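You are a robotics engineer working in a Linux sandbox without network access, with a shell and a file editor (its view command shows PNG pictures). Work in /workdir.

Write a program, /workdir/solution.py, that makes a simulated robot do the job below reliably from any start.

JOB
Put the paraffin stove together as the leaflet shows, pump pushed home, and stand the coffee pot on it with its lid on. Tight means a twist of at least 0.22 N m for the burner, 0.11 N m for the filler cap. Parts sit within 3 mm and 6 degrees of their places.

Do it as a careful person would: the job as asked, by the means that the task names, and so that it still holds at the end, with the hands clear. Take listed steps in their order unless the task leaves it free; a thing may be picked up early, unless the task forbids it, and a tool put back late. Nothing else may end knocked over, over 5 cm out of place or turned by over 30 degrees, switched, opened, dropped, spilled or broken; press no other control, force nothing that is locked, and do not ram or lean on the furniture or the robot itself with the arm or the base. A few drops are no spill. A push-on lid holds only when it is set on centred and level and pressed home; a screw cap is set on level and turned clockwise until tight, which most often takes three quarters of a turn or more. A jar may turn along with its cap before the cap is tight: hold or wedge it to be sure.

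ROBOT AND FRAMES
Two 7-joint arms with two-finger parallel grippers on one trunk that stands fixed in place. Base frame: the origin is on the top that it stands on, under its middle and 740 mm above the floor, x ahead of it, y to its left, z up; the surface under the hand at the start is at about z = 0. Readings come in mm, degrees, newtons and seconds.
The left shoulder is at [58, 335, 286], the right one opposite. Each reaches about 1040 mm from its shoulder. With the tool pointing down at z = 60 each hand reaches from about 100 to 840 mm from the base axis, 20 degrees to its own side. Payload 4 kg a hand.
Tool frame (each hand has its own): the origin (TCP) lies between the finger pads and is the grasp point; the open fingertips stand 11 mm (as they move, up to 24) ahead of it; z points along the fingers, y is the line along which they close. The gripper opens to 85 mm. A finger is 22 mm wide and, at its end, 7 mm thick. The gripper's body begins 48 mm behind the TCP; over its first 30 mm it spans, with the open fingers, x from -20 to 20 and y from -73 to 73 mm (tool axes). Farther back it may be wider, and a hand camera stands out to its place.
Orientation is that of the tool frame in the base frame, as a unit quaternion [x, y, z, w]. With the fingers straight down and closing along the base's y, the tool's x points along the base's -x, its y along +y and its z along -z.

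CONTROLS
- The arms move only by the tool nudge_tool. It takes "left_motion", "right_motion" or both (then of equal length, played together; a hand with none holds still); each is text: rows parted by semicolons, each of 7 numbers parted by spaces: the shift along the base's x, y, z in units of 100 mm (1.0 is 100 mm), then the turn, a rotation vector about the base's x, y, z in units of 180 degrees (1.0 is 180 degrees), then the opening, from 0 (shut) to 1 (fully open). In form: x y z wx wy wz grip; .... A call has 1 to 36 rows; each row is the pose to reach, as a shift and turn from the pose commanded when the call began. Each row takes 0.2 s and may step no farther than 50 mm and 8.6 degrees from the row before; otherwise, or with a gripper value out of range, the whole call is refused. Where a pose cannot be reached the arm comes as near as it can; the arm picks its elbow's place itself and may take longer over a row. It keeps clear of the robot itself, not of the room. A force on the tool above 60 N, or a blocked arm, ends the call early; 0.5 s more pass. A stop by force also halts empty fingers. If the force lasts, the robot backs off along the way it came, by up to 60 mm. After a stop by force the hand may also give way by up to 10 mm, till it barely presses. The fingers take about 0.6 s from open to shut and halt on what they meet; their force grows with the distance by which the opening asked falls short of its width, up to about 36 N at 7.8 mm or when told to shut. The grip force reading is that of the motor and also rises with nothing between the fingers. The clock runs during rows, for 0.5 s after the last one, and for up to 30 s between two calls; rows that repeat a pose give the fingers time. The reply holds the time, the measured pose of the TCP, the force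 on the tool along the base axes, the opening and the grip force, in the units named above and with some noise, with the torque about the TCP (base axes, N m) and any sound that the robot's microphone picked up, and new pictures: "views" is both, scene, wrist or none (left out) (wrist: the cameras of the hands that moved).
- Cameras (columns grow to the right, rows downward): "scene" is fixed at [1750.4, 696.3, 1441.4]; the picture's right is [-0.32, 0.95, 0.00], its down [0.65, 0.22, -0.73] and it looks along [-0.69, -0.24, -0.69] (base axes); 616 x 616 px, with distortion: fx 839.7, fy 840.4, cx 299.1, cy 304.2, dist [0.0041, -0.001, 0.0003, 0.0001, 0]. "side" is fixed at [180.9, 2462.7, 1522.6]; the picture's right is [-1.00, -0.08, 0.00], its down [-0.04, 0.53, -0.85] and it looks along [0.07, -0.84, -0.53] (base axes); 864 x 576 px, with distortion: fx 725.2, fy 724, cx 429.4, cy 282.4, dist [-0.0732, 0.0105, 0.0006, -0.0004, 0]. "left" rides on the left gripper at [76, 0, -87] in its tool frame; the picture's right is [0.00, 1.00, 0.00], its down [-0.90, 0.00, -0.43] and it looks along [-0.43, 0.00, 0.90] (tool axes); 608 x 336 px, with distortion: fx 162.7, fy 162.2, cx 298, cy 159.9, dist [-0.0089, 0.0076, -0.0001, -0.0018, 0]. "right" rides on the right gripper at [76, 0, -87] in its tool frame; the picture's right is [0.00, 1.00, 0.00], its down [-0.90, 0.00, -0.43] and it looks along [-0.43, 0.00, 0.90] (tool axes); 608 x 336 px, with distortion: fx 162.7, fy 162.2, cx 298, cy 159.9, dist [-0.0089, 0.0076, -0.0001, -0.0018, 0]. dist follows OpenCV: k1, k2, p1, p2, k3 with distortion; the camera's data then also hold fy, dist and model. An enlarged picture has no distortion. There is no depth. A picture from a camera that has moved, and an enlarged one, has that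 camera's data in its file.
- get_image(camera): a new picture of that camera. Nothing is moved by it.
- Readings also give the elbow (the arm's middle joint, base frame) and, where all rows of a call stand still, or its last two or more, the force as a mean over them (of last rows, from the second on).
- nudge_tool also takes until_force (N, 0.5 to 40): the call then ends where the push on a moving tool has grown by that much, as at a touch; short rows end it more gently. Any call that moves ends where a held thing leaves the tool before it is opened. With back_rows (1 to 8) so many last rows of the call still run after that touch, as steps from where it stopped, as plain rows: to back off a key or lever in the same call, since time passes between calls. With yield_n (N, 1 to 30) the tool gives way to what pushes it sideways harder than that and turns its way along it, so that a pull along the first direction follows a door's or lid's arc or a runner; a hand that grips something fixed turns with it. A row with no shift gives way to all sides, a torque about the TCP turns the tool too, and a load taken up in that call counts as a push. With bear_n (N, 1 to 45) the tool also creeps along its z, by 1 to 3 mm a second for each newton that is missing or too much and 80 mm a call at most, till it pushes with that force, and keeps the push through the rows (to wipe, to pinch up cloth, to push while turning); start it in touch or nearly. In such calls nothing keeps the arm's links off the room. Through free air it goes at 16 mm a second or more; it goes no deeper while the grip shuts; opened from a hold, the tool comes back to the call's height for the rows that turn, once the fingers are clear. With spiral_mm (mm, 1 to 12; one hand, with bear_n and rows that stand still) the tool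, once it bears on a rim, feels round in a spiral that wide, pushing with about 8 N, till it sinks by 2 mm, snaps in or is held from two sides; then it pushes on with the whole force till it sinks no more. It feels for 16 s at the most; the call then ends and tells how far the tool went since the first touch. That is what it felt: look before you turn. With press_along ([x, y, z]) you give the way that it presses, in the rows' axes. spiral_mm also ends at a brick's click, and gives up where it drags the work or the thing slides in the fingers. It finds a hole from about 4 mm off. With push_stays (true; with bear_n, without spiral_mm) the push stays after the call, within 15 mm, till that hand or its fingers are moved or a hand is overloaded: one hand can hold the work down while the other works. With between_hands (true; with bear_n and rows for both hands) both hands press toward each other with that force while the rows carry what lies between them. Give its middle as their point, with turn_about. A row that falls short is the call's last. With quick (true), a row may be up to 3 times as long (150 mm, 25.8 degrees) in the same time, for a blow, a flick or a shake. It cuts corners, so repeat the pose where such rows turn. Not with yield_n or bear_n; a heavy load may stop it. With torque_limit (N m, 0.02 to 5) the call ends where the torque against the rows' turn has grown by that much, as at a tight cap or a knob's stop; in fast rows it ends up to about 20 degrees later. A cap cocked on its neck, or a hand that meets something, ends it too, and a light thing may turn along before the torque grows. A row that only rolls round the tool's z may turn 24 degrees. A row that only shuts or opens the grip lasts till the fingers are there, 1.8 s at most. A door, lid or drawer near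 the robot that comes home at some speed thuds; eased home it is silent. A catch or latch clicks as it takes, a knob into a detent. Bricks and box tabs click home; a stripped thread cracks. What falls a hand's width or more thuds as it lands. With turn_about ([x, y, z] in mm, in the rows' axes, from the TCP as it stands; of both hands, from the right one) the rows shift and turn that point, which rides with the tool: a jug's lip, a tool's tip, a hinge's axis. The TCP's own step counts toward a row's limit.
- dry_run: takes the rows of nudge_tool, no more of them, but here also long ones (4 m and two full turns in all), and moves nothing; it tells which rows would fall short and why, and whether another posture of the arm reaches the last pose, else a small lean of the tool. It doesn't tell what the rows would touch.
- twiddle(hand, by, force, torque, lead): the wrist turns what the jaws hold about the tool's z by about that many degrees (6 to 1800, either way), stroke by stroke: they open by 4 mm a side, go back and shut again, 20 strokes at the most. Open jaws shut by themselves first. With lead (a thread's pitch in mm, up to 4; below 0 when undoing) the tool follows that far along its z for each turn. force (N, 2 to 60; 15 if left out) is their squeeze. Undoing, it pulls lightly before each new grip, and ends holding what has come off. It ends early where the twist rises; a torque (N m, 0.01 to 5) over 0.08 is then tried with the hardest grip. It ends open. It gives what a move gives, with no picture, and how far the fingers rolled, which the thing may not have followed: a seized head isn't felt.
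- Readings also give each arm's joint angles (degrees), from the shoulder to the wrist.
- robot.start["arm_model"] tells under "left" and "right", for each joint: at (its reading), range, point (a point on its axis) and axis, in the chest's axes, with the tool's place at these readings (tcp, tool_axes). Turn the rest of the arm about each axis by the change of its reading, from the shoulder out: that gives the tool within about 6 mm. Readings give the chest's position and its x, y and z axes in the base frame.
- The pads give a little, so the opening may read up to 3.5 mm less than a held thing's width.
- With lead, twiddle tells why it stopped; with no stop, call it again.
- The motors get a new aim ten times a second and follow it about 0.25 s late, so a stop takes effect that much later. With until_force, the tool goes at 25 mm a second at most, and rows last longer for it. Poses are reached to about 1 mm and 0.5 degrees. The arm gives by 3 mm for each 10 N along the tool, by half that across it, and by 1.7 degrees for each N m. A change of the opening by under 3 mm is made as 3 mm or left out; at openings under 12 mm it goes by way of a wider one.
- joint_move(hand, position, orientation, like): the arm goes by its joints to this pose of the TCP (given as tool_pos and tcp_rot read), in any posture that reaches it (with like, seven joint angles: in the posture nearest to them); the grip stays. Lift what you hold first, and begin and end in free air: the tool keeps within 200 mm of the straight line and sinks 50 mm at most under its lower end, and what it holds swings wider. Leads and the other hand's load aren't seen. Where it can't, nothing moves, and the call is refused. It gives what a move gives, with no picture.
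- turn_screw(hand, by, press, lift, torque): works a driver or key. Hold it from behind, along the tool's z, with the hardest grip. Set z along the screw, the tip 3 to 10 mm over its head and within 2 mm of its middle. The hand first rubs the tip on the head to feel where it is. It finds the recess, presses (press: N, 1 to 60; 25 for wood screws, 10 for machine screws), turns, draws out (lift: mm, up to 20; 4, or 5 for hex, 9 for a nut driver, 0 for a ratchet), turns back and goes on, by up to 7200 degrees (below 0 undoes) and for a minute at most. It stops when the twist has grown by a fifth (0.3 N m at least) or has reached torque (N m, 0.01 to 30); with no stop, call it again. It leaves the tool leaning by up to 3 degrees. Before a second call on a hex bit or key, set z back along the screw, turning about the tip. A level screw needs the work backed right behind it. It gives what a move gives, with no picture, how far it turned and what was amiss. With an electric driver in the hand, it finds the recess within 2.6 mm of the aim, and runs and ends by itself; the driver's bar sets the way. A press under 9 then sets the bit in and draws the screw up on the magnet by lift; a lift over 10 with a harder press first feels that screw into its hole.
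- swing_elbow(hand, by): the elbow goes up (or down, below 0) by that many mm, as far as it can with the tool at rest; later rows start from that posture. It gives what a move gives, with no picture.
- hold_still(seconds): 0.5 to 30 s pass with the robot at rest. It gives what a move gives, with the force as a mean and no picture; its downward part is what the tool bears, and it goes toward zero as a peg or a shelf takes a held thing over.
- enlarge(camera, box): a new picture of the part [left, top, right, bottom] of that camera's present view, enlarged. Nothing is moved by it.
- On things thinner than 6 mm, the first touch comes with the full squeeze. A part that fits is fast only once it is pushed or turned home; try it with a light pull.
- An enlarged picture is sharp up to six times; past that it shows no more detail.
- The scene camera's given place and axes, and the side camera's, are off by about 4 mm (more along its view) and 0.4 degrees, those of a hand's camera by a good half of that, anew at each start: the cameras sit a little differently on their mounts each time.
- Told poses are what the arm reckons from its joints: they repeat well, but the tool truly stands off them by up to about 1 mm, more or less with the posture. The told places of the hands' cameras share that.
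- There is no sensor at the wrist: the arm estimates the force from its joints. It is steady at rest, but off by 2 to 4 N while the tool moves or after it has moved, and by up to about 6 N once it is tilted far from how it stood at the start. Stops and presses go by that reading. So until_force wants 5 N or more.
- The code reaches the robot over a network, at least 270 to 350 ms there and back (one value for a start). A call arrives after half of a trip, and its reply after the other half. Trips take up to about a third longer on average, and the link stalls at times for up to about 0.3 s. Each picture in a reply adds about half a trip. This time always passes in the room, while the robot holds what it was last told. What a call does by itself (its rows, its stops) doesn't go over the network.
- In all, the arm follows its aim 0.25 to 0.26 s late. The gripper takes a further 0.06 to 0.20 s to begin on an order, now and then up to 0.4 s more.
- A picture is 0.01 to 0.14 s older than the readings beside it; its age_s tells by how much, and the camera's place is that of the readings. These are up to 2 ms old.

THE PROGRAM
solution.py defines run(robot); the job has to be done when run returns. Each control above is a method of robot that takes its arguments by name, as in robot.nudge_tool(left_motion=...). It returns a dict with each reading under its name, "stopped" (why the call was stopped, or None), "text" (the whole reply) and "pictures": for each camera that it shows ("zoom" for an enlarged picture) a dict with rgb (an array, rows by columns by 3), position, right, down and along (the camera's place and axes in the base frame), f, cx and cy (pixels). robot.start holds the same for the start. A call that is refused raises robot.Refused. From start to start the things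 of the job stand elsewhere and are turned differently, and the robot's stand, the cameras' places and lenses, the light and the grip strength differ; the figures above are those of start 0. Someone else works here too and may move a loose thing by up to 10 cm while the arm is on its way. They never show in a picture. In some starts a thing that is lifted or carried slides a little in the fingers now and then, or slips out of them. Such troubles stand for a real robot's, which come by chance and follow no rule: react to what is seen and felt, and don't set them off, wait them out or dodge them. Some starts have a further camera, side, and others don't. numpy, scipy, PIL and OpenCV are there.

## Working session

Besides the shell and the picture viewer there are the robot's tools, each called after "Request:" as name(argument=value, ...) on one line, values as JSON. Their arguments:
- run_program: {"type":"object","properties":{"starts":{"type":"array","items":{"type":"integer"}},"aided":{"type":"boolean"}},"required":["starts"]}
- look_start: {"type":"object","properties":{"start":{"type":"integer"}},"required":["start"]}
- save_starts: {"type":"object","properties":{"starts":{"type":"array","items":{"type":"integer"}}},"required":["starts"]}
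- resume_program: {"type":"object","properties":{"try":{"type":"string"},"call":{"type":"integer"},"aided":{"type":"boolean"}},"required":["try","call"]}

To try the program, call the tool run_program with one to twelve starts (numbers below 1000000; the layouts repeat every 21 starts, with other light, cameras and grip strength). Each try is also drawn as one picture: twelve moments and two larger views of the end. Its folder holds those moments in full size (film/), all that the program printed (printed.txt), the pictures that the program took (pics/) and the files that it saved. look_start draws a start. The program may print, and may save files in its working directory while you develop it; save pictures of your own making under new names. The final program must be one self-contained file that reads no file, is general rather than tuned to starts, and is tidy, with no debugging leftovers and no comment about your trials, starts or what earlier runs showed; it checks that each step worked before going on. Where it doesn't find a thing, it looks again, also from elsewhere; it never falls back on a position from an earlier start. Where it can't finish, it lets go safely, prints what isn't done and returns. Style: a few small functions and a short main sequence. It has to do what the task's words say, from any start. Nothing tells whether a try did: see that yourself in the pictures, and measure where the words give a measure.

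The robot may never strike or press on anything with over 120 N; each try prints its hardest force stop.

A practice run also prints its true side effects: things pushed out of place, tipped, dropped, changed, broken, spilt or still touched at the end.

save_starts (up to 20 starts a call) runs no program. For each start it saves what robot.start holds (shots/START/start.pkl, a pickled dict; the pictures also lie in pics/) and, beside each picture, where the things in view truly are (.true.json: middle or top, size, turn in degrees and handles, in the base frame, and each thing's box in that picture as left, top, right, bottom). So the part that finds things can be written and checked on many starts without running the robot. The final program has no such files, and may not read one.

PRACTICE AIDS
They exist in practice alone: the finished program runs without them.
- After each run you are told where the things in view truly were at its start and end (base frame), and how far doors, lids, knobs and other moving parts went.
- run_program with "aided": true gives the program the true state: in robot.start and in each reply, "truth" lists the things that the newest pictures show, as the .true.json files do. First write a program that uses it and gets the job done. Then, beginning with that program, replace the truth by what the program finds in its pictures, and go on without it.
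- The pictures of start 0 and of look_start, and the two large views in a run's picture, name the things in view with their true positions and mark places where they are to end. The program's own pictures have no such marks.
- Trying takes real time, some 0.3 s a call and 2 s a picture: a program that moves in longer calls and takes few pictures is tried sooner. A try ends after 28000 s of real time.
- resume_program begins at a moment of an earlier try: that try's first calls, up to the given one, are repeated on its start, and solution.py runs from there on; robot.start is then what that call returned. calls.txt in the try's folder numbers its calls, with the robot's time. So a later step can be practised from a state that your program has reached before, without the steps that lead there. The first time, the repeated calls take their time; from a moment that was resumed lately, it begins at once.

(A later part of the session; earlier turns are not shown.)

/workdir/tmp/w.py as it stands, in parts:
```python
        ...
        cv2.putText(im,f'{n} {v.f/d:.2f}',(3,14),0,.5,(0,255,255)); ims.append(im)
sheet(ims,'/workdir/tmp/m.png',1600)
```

```bash
cd /workdir; cat tmp/seg.sh; sh tmp/seg.sh 033_start205 "###### burner" 1 150 | grep -v enlarge | cut -c1-210
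```

```text
# seg.sh run from-regex nth lines
awk -v p="$2" -v n="$3" '$0~p{c++} c>=n{print}' runs/$1/log.txt | grep -v "enlarge\|joint_move" | sed -E 's/ypr//g; s/  */ /g; s/ T=\[[^]]*\]//; s/ t=[0-9.]*//; s/nudge_tool //; s/\[ /[/g; s/ moved .*\] \[/ [/' | cut -c1-150 | head -$4
###### burner
plan burner right 11.4 grasp 3 first 4.6 [340. 80. 0.] [0. 0. 0.]
#369 R p=[480.3, -99.2, 181.4] F=[0.8, 0.2, -0.7] w=85.1 g=0.1 
 located burner 0.34 [327.99 527.25 31.29] [29.69 72.97 120.58] [0.23 0.34 0.34 0.31]
#377 R p=[317.8, 410.0, 48.2] F=[0.3, -0.3, -0.4] w=61.3 g=0.0 
#378 R p=[323.2, 432.4, 38.9] F=[0.7, -1.3, 0.2] w=61.3 g=0.0 
 located burner 0.33 [328.27 527.53 30.75] [28.98 72.95 119.96] [0.33 0.32 0.31 0.33]
#380 R p=[323.1, 432.4, 38.9] F=[0.4, -1.1, -0.1] w=61.3 g=0.1 
#381 {'until_force': 12} R p=[325.9, 468.0, 31.7] F=[-0.8, -2.4, 1.7] w=61.3 g=0.1 stopped in row 9 (right hand): the force on the tool changed by as 
#382 R p=[319.8, 399.9, 47.9] F=[-0.2, -0.2, -0.4] w=61.3 g=0.0 
!!!! FAILED the right hand missed the burner
#383 R p=[312.2, 333.0, 66.4] F=[0.9, -1.1, -0.7] w=61.3 g=0.1 
 located burner 0.50 [325.73 526.3 39.55] [55.89 64.54 144.05] [0.38 0.5 0.5 0.39]
###### burner
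plan burner right 16.9 grasp 7 first 6.5 [360. 100. 0.] [0. 0. 0.]
#395 R p=[223.5, -613.0, 594.3] F=[1.0, 0.9, -0.8] w=85.1 g=0.1 
 located burner 0.39 [325.98 528.32 39.6 ] [55. 65.86 144.31] [0.39 0.39 0.39 0.34]
#402 R p=[319.1, 412.7, 60.8] F=[-0.3, -1.3, -0.7] w=61.3 g=0.1 
#403 R p=[320.9, 439.9, 50.4] F=[1.0, -1.3, -1.3] w=61.3 g=0.1 
 located burner 0.34 [325.84 528.35 39.11] [54.82 66.1 144.2 ] [0.34 0.34 0.34 0.33]
#405 R p=[320.5, 440.1, 50.4] F=[0.9, -1.3, -1.3] w=61.3 g=0.1 
#406 {'until_force': 12} R p=[326.2, 477.2, 30.0] F=[0.3, -2.3, -0.3] w=61.3 g=0.1 
#407 R p=[326.6, 477.2, 31.1] F=[0.2, -2.5, 1.5] w=47.3 g=40.1 
#408 R p=[326.9, 476.7, 91.1] F=[0.6, -1.0, -3.1] w=47.3 g=40.4 
#413 R p=[350.7, 103.2, 85.3] F=[0.8, -0.4, -3.5] w=47.3 g=39.9 
 located burner 0.38 [363.88 100.25 36.65] [-14.9 -2.5 0.43] [0.38 0.35 0.31 0.31]
#415 R p=[349.6, 103.1, 79.3] F=[2.4, 0.1, -2.8] w=47.3 g=41.2 
#416 {'until_force': 6} R p=[349.3, 102.8, 46.2] F=[0.7, -1.0, -3.1] w=47.3 g=41.3 
#417 R p=[349.2, 103.0, 46.5] F=[0.5, -1.0, -1.8] w=61.3 g=0.1 
#418 R p=[300.7, 116.4, 95.5] F=[0.8, -1.0, -3.4] w=61.3 g=0.1 
plan burner right 2.4 grasp 0 first 0.1 None
#419 R p=[301.2, 116.1, 95.1] F=[1.1, -0.8, -3.4] w=85.1 g=0.1 
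 located burner 0.13 [346.43 109.47 0.02] [-15. 0. -0.] [0.08 0.11 0.13 0.11]
!!!! FAILED the burner is not where it was
#424 R p=[359.3, 100.0, 195.3] F=[0.7, 0.4, -1.8] w=85.1 g=0.1 
 located burner 0.18 [347.39 99.66 -0. ] [-15.19 -0. 0. ] [0.13 0.18 0.16 0.16]
#436 L p=[427.1, 14.8, 487.4] F=[0.8, 0.1, 1.2] w=85.1 g=0.0 
detect burner
 votes [0.7 0.06 0. 0. ]
 located burner 0.22 [349.05 99.2 0. ] [64.08 0. 0. ] [0.22 0.19 0.22 0.17]
detect burner
 votes [0.15 0.09 0.09 0.06]
 located burner 0.20 [345.22 99.22 0. ] [67.37 0. 0. ] [0.13 0.2 0.18 0.16]
detect burner
 votes [1.03 0.38 0.28 0.23]
 located burner 0.23 [348.43 100.47 0. ] [87.45 0. 0. ] [0.14 0.19 0.23 0.15]
 located burner 0.26 [320.17 118.55 -6.31] [50.98 6.46 54.06] [0.21 0.26 0.24 0.25]
 located burner 0.21 [317.01 104.3 -7.53] [73.37 12.34 51.33] [0.17 0.19 0.19 0.21]
detect burner
 votes [0.17 0.16 0.15 0.15]
 located burner 0.27 [326.55 60.23 6.19] [156.31 -9.62 73.74] [0.16 0.27 0.25 0.25]
 located burner 0.22 [318.23 73.4 9.34] [136.05 -15.34 77.2 ] [0.16 0.21 0.22 0.22]
 located burner 0.22 [329.28 131.45 -10.94] [33.84 -7.02 55.07] [0.14 0.22 0.22 0.22]
detect burner
 votes [0.44 0.3 0.26 0.17]
 located burner 0.23 [322.32 119.33 1.76] [53.7 1.16 55.2 ] [0.18 0.22 0.21 0.23]
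 located burner 0.17 [346.42 101.67 0. ] [82.62 0. 0. ] [0.17 0.17 0.18 0.19]
 located burner 0.24 [341.31 115.1 -21.34] [27.13 -3.37 23.74] [0.17 0.24 0.24 0.23]
cpu 432
```

View /workdir/runs/033_start205/film.png

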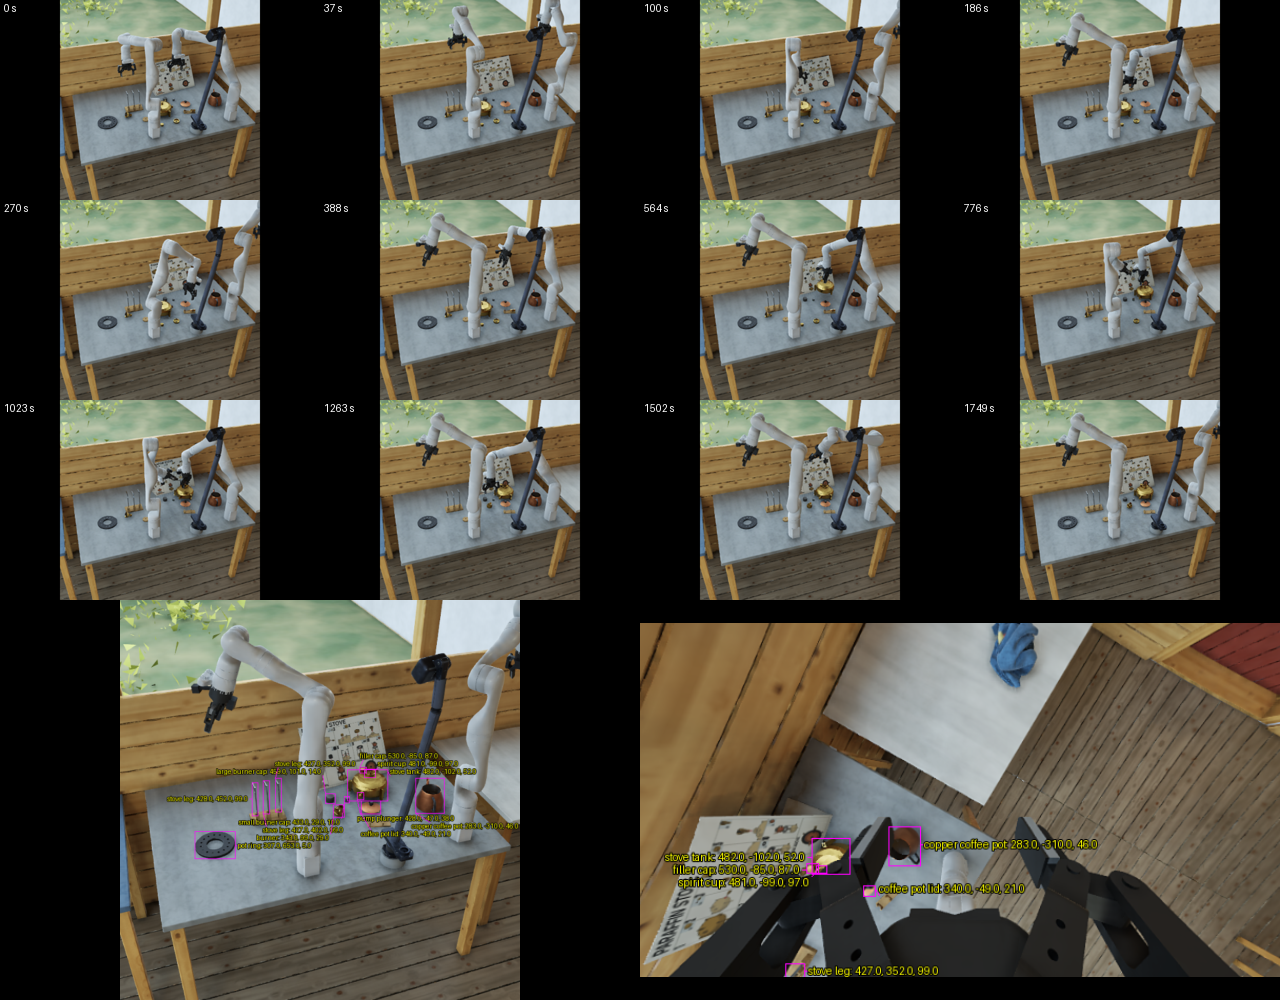

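```bash
cd /workdir; ls runs/033_start205/fit*burner*; grep -n "burner" runs/033_start205/log.txt | head -8 | cut -c1-170; python3 - <<'E'
import cv2,glob,numpy as np
fs=sorted(glob.glob('/workdir/runs/033_start205/fit*burner*'))
ims=[cv2.imread(f) for f in fs[:10]]
rows=[]
for f,i in zip(fs,ims):
    i=cv2.resize(i,None,fx=.55,fy=.55); cv2.putText(i,f[-18:],(3,14),0,.5,(0,255,255)); rows.append(i)
W=1700;M=np.zeros((1000,W,3),np.uint8);x=y=0
for i in rows:
    if x+i.shape[1]>W: x=0;y+=190
    M[y:y+i.shape[0],x:x+i.shape[1]]=i;x+=i.shape[1]
cv2.imwrite('/workdir/tmp/m.png',M[:y+190])
E
```

```text
runs/033_start205/fit014_burner.jpg
runs/033_start205/fit015_burner.jpg
runs/033_start205/fit016_burner.jpg
runs/033_start205/fit048_burner.jpg
runs/033_start205/fit049_burner.jpg
runs/033_start205/fit050_burner.jpg
runs/033_start205/fit051_burner.jpg
runs/033_start205/fit052_burner.jpg
runs/033_start205/fit053_burner.jpg
runs/033_start205/fit054_burner.jpg
runs/033_start205/fit055_burner.jpg
runs/033_start205/fit056_burner.jpg
runs/033_start205/fit057_burner.jpg
runs/033_start205/fit058_burner.jpg
runs/033_start205/fit059_burner.jpg
runs/033_start205/fit060_burner.jpg
runs/033_start205/fit061_burner.jpg
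runs/033_start205/fit062_burner.jpg
runs/033_start205/fit063_burner.jpg
runs/033_start205/fit064_burner.jpg
runs/033_start205/fit065_burner.jpg
runs/033_start205/fit066_burner.jpg
183:detect burner
194:   located burner 0.20 [256.89 -73.55  -2.21] ypr [-111.01    7.92   59.18] moved [ 0.61 -4.39 -0.48] ypr [-0.19 -0.39 -2.09] [0.2  0.15 0.22 0.18]
203:   located burner 0.25 [307.32 512.79  14.45] ypr [ 32.18 -11.26  93.27] moved [9.27 2.92 3.39] ypr [ -5.12 -18.96  18.83] [0.22 0.23 0.25 0.22]
208:   located burner 0.35 [331.87 531.    30.15] ypr [-3.7  -7.89 96.92] moved [16.05 18.88  0.07] ypr [ -2.63 -17.84  19.68] [0.2  0.34 0.35 0.34]
476:###### burner
477:plan burner right 11.4 grasp 3 first 4.6 [340.  80.   0.] ypr [0. 0. 0.]
488:   located burner 0.34 [327.99 527.25  31.29] ypr [ 29.69  72.97 120.58] moved [-2.51 -3.16  3.77] ypr [-0.67  2.4  -2.42] [0.23 0.34 0.34 0.31]
492:   located burner 0.33 [328.27 527.53  30.75] ypr [ 28.98  72.95 119.96] moved [ 0.64  0.13 -0.2 ] ypr [ 0.12 -0.17  0.06] [0.33 0.32 0.31 0.33]
```

View /workdir/tmp/m.png

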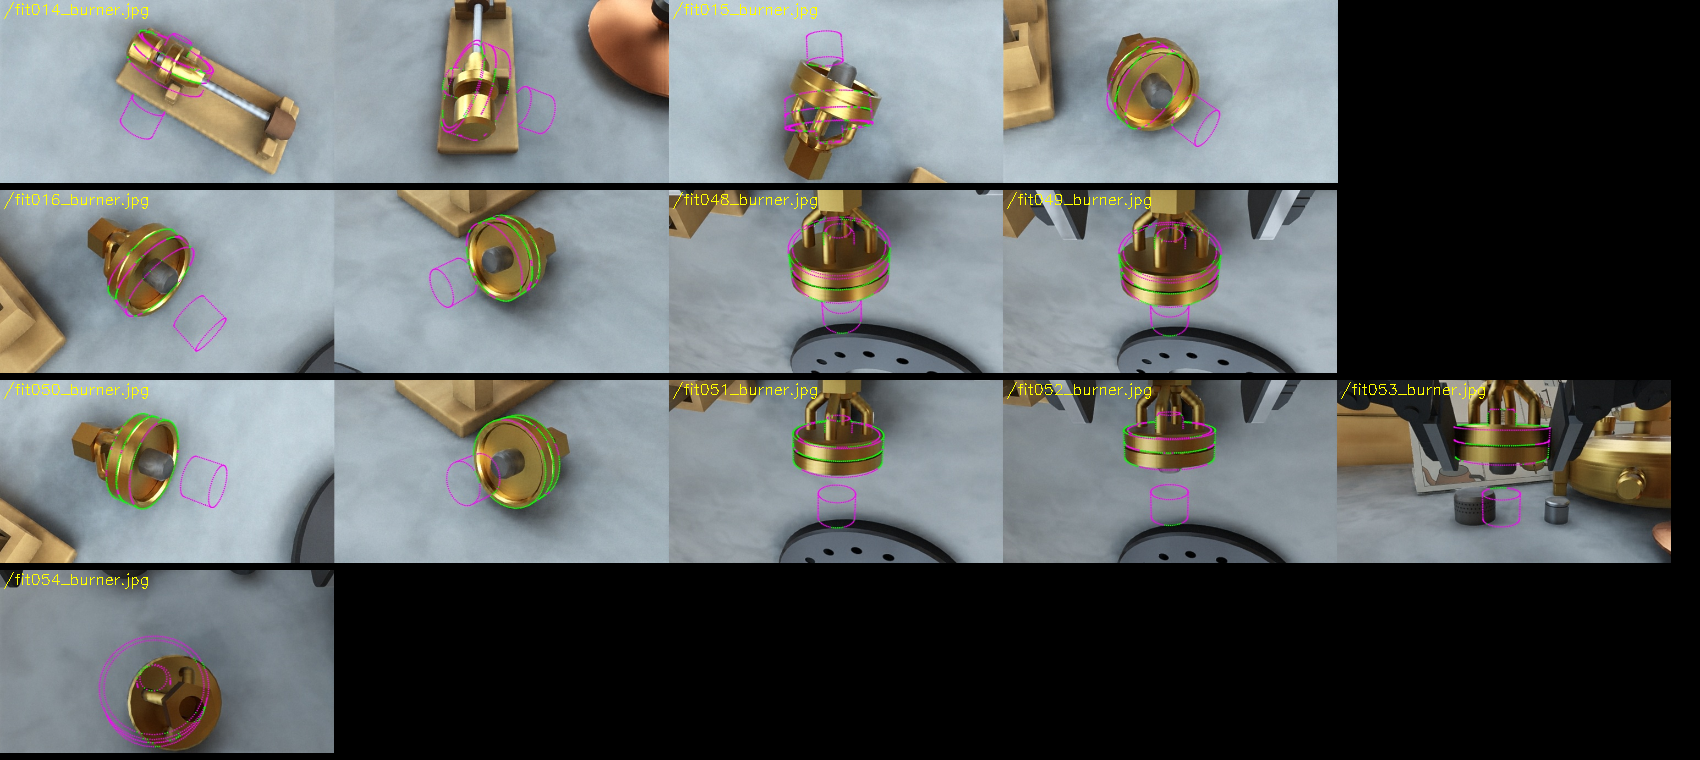

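```bash
cd /workdir; cat > tmp/fs.py <<'E'
import cv2,glob,numpy as np,sys
run,kind,a,b=sys.argv[1],sys.argv[2],int(sys.argv[3]),int(sys.argv[4]); k=float(sys.argv[5]) if len(sys.argv)>5 else .5
fs=[f for f in sorted(glob.glob(f'/workdir/runs/{run}/fit*{kind}*.jpg')) if a<=int(f.split('/fit')[-1][:3])<=b]
rows=[]
for f in fs:
    i=cv2.imread(f); i=cv2.resize(i,None,fx=k,fy=k); cv2.putText(i,f.split('/')[-1][3:-4],(3,14),0,.5,(0,255,255)); rows.append(i)
W=1850;h=max(i.shape[0] for i in rows)+3;M=np.zeros((h*len(rows),W,3),np.uint8);x=y=0
for i in rows:
    if x+i.shape[1]>W: x=0;y+=h
    M[y:y+i.shape[0],x:x+i.shape[1]]=i;x+=i.shape[1]
cv2.imwrite('/workdir/tmp/m.png',M[:y+h])
E
for s in 208 193; do grep -n "located burner" runs/033_start$s/log.txt | head -3 | cut -c1-170; sh tmp/seg.sh 033_start$s "###### burner" 1 34 | cut -c1-210; ls runs/033_start$s/fit*burner* | tr '\n' ' ' | sed 's/runs.033_start...//g'; echo; done
```

```text
205:   located burner 0.70 [377.53 310.99   8.41] ypr [116.17   5.12  52.85] moved [-0.43  6.52  4.98] ypr [-0.32 -0.9  -8.38] [0.38 0.7  0.7  0.7 ]
444:   located burner 0.77 [377.6  310.64   8.5 ] ypr [-149.72  -53.1    -0.09] moved [ 0.14  0.34 -0.04] ypr [ 0.14 -0.08  0.1 ] [0.77 0.77 0.76 0.69]
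448:   located burner 0.71 [377.69 311.15   8.42] ypr [-149.64  -52.87   -0.28] moved [-0.27 -0.4   0.22] ypr [ 0.05  0.23 -0.12] [0.71 0.71 0.69 0.69]
###### burner
plan burner left 7.5 grasp 2 first 1.5 [480. -100. 0.] [0. 0. 0.]
#337 L p=[344.6, 119.0, 226.9] F=[1.8, -3.2, 3.3] w=84.9 g=0.0 
 located burner 0.77 [377.6 310.64 8.5 ] [-149.72 -53.1 -0.09] [0.77 0.77 0.76 0.69]
#342 L p=[454.1, 354.7, 96.6] F=[-0.6, -2.9, 4.0] w=60.8 g=0.0 
#343 L p=[438.2, 345.3, 75.6] F=[0.8, -1.6, 4.0] w=60.8 g=0.0 
 located burner 0.71 [377.69 311.15 8.42] [-149.64 -52.87 -0.28] [0.71 0.71 0.69 0.69]
#345 L p=[438.3, 345.6, 75.8] F=[0.8, -1.5, 4.0] w=60.8 g=0.0 
#346 {'until_force': 12} L p=[414.1, 331.8, 43.7] F=[1.2, -1.7, 3.1] w=60.8 g=0.1 
#347 L p=[414.5, 332.1, 44.1] F=[1.4, -1.6, 3.0] w=47.7 g=43.4 
#348 L p=[414.1, 331.6, 103.8] F=[-0.2, -1.0, 1.6] w=47.7 g=43.9 
#353 L p=[480.2, -96.9, 90.9] F=[-0.3, -1.5, 1.6] w=47.7 g=43.6 
 located burner 0.68 [479.82 -100.22 34.93] [89.88 0.54 -0.38] [0.68 0.47 0.41 0.38]
#355 L p=[481.1, -97.3, 85.5] F=[-0.8, -1.8, 1.3] w=47.7 g=43.7 
#356 {'until_force': 6} L p=[481.1, -97.5, 55.8] F=[-1.5, 0.2, 5.3] w=47.7 g=43.4 
#357 L p=[481.0, -97.6, 55.8] F=[-0.6, -1.2, 2.3] w=61.7 g=0.0 
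#358 L p=[481.9, -83.5, 121.9] F=[-0.1, -1.8, 1.7] w=61.7 g=0.1 
plan burner right 2.6 grasp 0 first 0.1 None
#362 R p=[223.5, -613.0, 594.1] F=[-0.2, 1.2, 1.1] w=85.2 g=0.1 
 located burner 0.66 [480.67 -100.57 0.09] [90. -0. 0.] [0.66 0.66 0.31 0.3 ]
#366 R p=[480.2, -100.5, 125.0] F=[0.3, 0.5, 0.6] w=61.1 g=0.1 
#367 R p=[480.7, -100.6, 98.1] F=[0.0, 0.3, 1.2] w=61.1 g=0.1 
 located burner 0.01 [480.61 -100.92 -0.03] [90. -0. 0.] [0.01 0.01 0.01 0.01]
!!!! FAILED the burner is not where it was
#369 R p=[481.1, -100.3, 168.5] F=[-0.1, 0.1, -0.1] w=61.1 g=0.1 
 located burner 0.01 [480.65 -101.19 0.09] [89.82 -0. 0. ] [0.01 0.02 0.02 0.02]
#375 L p=[222.3, 612.8, 594.6] F=[-0.9, 0.9, 0.8] w=85.2 g=0.0 
#377 R p=[512.2, -86.4, 471.3] F=[-0.9, 0.3, 0.7] w=85.2 g=0.0 
detect burner
 votes [0.46 0.04 0.02 0.01]
 located burner 0.17 [382.64 -98.58 -0.01] [7.91 0. 0. ] [0.1 0.17 0.17 0.17]
detect burner
 votes [0.37 0.32 0.27 0.13]
 located burner 0.61 [346.98 -114.11 9.15] [107.76 3.16 68.36] [0.61 0.61 0.61 0.61]
/fit014_burner.jpg /fit040_burner.jpg /fit041_burner.jpg /fit042_burner.jpg /fit043_burner.jpg /fit044_burner.jpg /fit045_burner.jpg /fit046_burner.jpg /fit047_burner.jpg /fit048_burner.jpg /fit049_burner.jpg /fit050_burner.jpg /fit051_burner.jpg /fit052_burner.jpg /fit053_burner.jpg /fit054_burner.jpg /fit055_burner.jpg 
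207:   located burner 0.68 [ 237.71 -121.35   18.81] ypr [-3.85  0.41 68.27] moved [-0.23  6.06  3.14] ypr [-0.33  0.64 -0.16] [0.45 0.68 0.68 0.44]
458:   located burner 0.79 [ 238.   -121.61   18.21] ypr [120.9  -63.04 -31.77] moved [-0.7  -0.12 -0.  ] ypr [-0.09  0.95  0.06] [0.79 0.79 0.77 0.77]
462:   located burner 0.83 [ 237.82 -121.9    18.74] ypr [121.58 -63.48 -32.46] moved [0.4  0.05 0.49] ypr [ 0.03 -0.53 -0.08] [0.83 0.79 0.83 0.82]
###### burner
plan burner left 15.1 grasp 6 first 6.5 [540. 80. 0.] [0. 0. 0.]
#348 L p=[301.7, -69.6, 226.9] F=[2.3, 0.2, 0.0] w=85.0 g=0.1 
 located burner 0.79 [238. -121.61 18.21] [120.9 -63.04 -31.77] [0.79 0.79 0.77 0.77]
#353 L p=[219.5, -205.1, 102.7] F=[0.9, -1.0, -0.9] w=61.2 g=0.2 
#354 L p=[225.4, -189.3, 81.1] F=[2.2, -1.9, 0.9] w=61.2 g=0.0 
 located burner 0.83 [237.82 -121.9 18.74] [121.58 -63.48 -32.46] [0.83 0.79 0.83 0.82]
#356 L p=[225.2, -190.0, 80.4] F=[1.3, 0.7, -0.2] w=61.2 g=0.1 
#357 {'until_force': 12} L p=[226.0, -188.1, 76.1] F=[0.8, 0.1, 0.7] w=61.2 g=0.1 left hand out of reach, approached as far as the arm can: row 2 (row
#358 L p=[212.3, -222.5, 133.3] F=[2.6, 0.6, -0.8] w=61.2 g=0.0 
!!!! FAILED the left hand missed the burner
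#359 L p=[211.4, -227.7, 142.1] F=[0.4, 0.4, 0.2] w=61.2 g=0.0 left hand out of reach, approached as far as the arm can: row 1 (row 1: joint 6 at its 
 located burner 0.62 [238.3 -121.34 19.21] [121.65 -64.15 -33.25] [0.62 0.62 0.62 0.42]
###### burner
plan burner left 15.2 grasp 8 first 4.3 [540. 80. 0.] [0. 0. 0.]
#365 L p=[263.4, -103.0, 167.2] F=[0.4, -0.3, -1.6] w=85.0 g=0.2 
 located burner 0.75 [237.75 -121.33 18.9 ] [85.64 -67.94 0.54] [0.75 0.75 0.75 0.74]
#369 L p=[233.1, -190.3, 112.2] F=[0.4, -0.3, -0.8] w=61.2 g=0.0 
#370 L p=[234.1, -179.9, 87.0] F=[0.6, -0.8, -0.4] w=61.2 g=0.1 
 located burner 0.75 [237.87 -121.43 18.53] [85.89 -67.81 0.32] [0.75 0.75 0.74 0.74]
#372 L p=[233.9, -179.6, 86.4] F=[0.4, -0.7, -0.7] w=61.2 g=0.1 
#373 {'until_force': 12} L p=[235.4, -165.3, 46.0] F=[0.4, -1.3, 1.1] w=61.2 g=0.0 
#374 L p=[235.3, -165.6, 46.4] F=[0.7, -0.8, 0.7] w=47.6 g=38.4 
#375 L p=[235.5, -165.8, 107.6] F=[-0.4, 0.7, -1.8] w=47.6 g=39.2 
#376 L p=[234.4, -165.3, 105.6] F=[0.7, 1.5, -0.5] w=47.6 g=38.2 
#381 L p=[545.3, 87.6, 87.0] F=[0.8, 0.7, -2.6] w=47.6 g=38.1 
 located burner 0.79 [541.06 80.03 34.8 ] [60.07 -0.64 -0.09] [0.79 0.51 0.79 0.45]
#383 L p=[544.9, 88.6, 82.3] F=[1.0, -1.5, -3.8] w=47.6 g=38.7 
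#384 {'until_force': 6} L p=[544.7, 88.2, 52.4] F=[1.8, 0.3, -0.8] w=47.6 g=38.6 stopped in row 17 (left hand): the force on the tool changed by as mu
#385 L p=[544.7, 88.2, 52.4] F=[1.9, 0.3, -0.9] w=61.6 g=0.1 
#386 L p=[571.0, 133.3, 98.9] F=[0.8, 0.3, -3.3] w=61.6 g=0.1 
plan burner right 2.5 grasp 0 first 0.1 None
#389 R p=[223.4, -612.8, 594.0] F=[-1.7, 1.9, -1.1] w=85.0 g=0.0 
 located burner 0.69 [539.56 80.31 0.58] [165. -0. -0.] [0.69 0.69 0.35 0.37]
/fit015_burner.jpg /fit044_burner.jpg /fit045_burner.jpg /fit046_burner.jpg /fit047_burner.jpg /fit048_burner.jpg /fit049_burner.jpg /fit050_burner.jpg /fit051_burner.jpg /fit052_burner.jpg /fit053_burner.jpg /fit054_burner.jpg /fit055_burner.jpg /fit056_burner.jpg /fit058_burner.jpg /fit060_burner.jpg /fit062_burner.jpg 
```

```bash
cd /workdir; sh tmp/seg.sh 033_start208 "###### burner" 2 24 | cut -c1-210; echo; sh tmp/seg.sh 033_start193 "###### burner" 2 70 | tail -48| cut -c1-210; python3 tmp/fs.py 033_start208 burner 44 50
```

```text
###### burner
plan burner left inf grasp 0 first inf None
!!!! FAILED neither hand can take the burner to its place
#488 R p=[331.6, -66.7, 226.9] F=[-0.9, 0.8, 0.8] w=85.2 g=0.0 
 located burner 0.62 [346.71 -113.92 8.91] [107.04 5.05 68.31] [0.62 0.62 0.62 0.62]
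###### burner
plan burner left inf grasp 0 first inf None
!!!! FAILED neither hand can take the burner to its place
#493 R p=[461.9, -81.4, 215.5] F=[-0.8, 0.0, 0.5] w=85.2 g=0.1 
 located burner 0.61 [346.93 -113.69 8.96] [106.84 5.1 68.42] [0.61 0.61 0.61 0.61]
###### burner
plan burner left inf grasp 0 first inf None
!!!! FAILED neither hand can take the burner to its place
#499 R p=[395.7, -194.3, 215.5] F=[-1.7, 1.0, -0.2] w=85.2 g=0.1 
 located burner 0.62 [347.01 -114.24 8.45] [107.11 5.49 67.92] [0.62 0.62 0.62 0.62]
###### burner
plan burner left inf grasp 0 first inf None
!!!! FAILED neither hand can take the burner to its place
#504 R p=[437.2, -38.9, 215.5] F=[-0.4, -0.8, 0.7] w=85.2 g=0.1 
 located burner 0.61 [346.89 -113.89 9.05] [107.08 4.87 68.38] [0.61 0.61 0.61 0.61]
###### burner
plan burner left inf grasp 0 first inf None
!!!! FAILED neither hand can take the burner to its place
#510 R p=[396.3, -195.2, 216.0] F=[-1.1, 1.3, 0.3] w=85.2 g=0.0 

#394 R p=[539.2, 79.9, 97.8] F=[-1.1, 0.1, -1.9] w=61.2 g=0.1 
 located burner 0.01 [538.96 80.08 0.01] [165. -0. -0.] [0.01 0.01 0.01 0.01]
!!!! FAILED the burner is not where it was
#396 R p=[539.9, 80.5, 168.1] F=[-1.3, 0.8, -2.5] w=61.2 g=0.0 
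 located burner 0.03 [539.69 79.94 0.58] [165.02 -0. -0. ] [0.03 0.03 0.04 0.03]
#406 L p=[519.3, 95.4, 494.7] F=[1.2, 0.2, -0.5] w=85.0 g=0.1 
#408 R p=[222.6, -612.9, 594.5] F=[-0.5, 2.2, -1.9] w=85.0 g=0.1 
detect burner
 votes [0.23 0.09 0. 0. ]
 located burner 0.19 [601.18 33.37 0. ] [115.75 0. -0. ] [0.17 0.19 0.18 0.15]
detect burner
 votes [1.16 0.46 0.19 0.17]
 located burner 0.63 [641.79 -6.34 8.63] [-117.73 -13.21 67.66] [0.63 0.64 0.64 0.64]
###### burner
plan burner right 6.4 grasp 0 first 4.0 None
 located burner 0.65 [642.15 -6.23 8.3 ] [-177.81 63.6 32.1 ] [0.65 0.65 0.64 0.65]
#527 R p=[544.1, 58.9, 52.8] F=[-0.7, 0.3, -0.5] w=61.2 g=0.0 
#528 R p=[565.8, 43.9, 43.2] F=[-0.9, -2.1, -2.8] w=61.2 g=0.1 
 located burner 0.65 [641.95 -6.05 8.49] [-174.53 62.57 34.96] [0.65 0.64 0.64 0.63]
#530 R p=[564.8, 43.2, 43.1] F=[-1.4, -2.6, -3.0] w=61.2 g=0.1 
#531 {'until_force': 12} R p=[598.6, 21.5, 28.6] F=[-2.4, 0.2, -2.3] w=61.2 g=0.0 
#532 R p=[598.2, 21.8, 28.7] F=[-2.4, 0.2, -2.2] w=47.6 g=38.7 
#533 R p=[598.7, 21.7, 88.7] F=[-1.4, -0.2, -4.3] w=47.6 g=38.3 
 located tank 0.56 [418.22 -37.98 1.49] [0.68 0. 0. ] [0.56 0.56 0.56 0.56]
 located burner 0.68 [419.88 -39.19 143.93] [-29.34 -0.88 -0.89] [0.68 0.69 0.61 0.69]
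#544 R p=[417.1, -39.0, 167.0] F=[-0.3, 0.8, -1.9] w=47.6 g=38.7 
 located tank 0.52 [418.38 -37.79 1.68] [0.67 0. 0. ] [0.52 0.52 0.52 0.52]
 located burner 0.66 [418.08 -38.64 112.87] [-29.29 0.13 -0.14] [0.66 0.66 0.66 0.66]
#549 R p=[417.7, -38.1, 162.6] F=[-1.3, 0.0, -2.0] w=47.6 g=38.4 
#550 {'until_force': 9} R p=[417.5, -38.6, 155.3] F=[-0.3, -0.7, -0.4] w=47.6 g=38.9 stopped in row 8 (right hand): the force on the tool changed by a
 lowered 6.5
#551 L p=[467.6, 45.2, 246.0] F=[-0.9, 0.4, -2.1] w=24.1 g=0.1 
#553 L p=[476.7, 67.0, 102.0] F=[1.8, -0.1, -1.0] w=24.1 g=0.0 
#554 {'until_force': 12} L p=[468.2, 52.4, 63.3] F=[0.9, -0.6, -1.5] w=24.1 g=0.1 
#555 L p=[468.7, 52.5, 63.8] F=[0.6, 0.2, -1.3] w=10.5 g=38.7 
#556 {'torque_limit': 0.6} R p=[417.2, -38.0, 154.4] F=[-1.4, -2.0, 0.9] w=47.6 g=38.5 
#557 R p=[417.0, -37.0, 153.3] F=[-1.9, 0.5, -0.6] w=59.5 g=0.0 
#558 R p=[417.9, -37.1, 155.3] F=[-1.4, -1.2, 0.0] w=59.5 g=0.0 
#559 twiddle {'by': 120, 'lead': 1.5, 'torque': 0.35, 'force': 20} R p=[417.7, -37.5, 155.3] F=[-1.1, 2.3, -0.1] w=70.7 g=0.0 fingers rolled: 120.0 | 
 twiddled 5.6 2.0 None
#560 R p=[419.0, -38.1, 154.9] F=[-1.1, 1.7, -1.8] w=59.5 g=0.1 
#561 twiddle {'by': 120, 'lead': 1.5, 'torque': 0.35, 'force': 20} R p=[416.6, -38.3, 154.6] F=[-1.2, 0.5, 1.5] w=70.0 g=0.0 fingers rolled: 120.0 | s
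 twiddled 5.1 8.0 None
#562 R p=[419.2, -37.7, 154.5] F=[1.1, 2.1, -1.2] w=59.8 g=0.1 
#563 twiddle {'by': 120, 'lead': 1.5, 'torque': 0.35, 'force': 20} R p=[417.1, -38.6, 155.0] F=[1.9, 0.4, -1.6] w=70.3 g=0.1 fingers rolled: 120.0 | s
 twiddled 4.6 11.0 None
#564 R p=[418.5, -37.9, 154.4] F=[-0.6, 0.9, 0.1] w=59.5 g=0.1 
#565 twiddle {'by': 120, 'lead': 1.5, 'torque': 0.35, 'force': 20} R p=[417.4, -37.3, 154.1] F=[-2.0, 3.5, -0.9] w=70.7 g=0.1 fingers rolled: 120.0 | 
```

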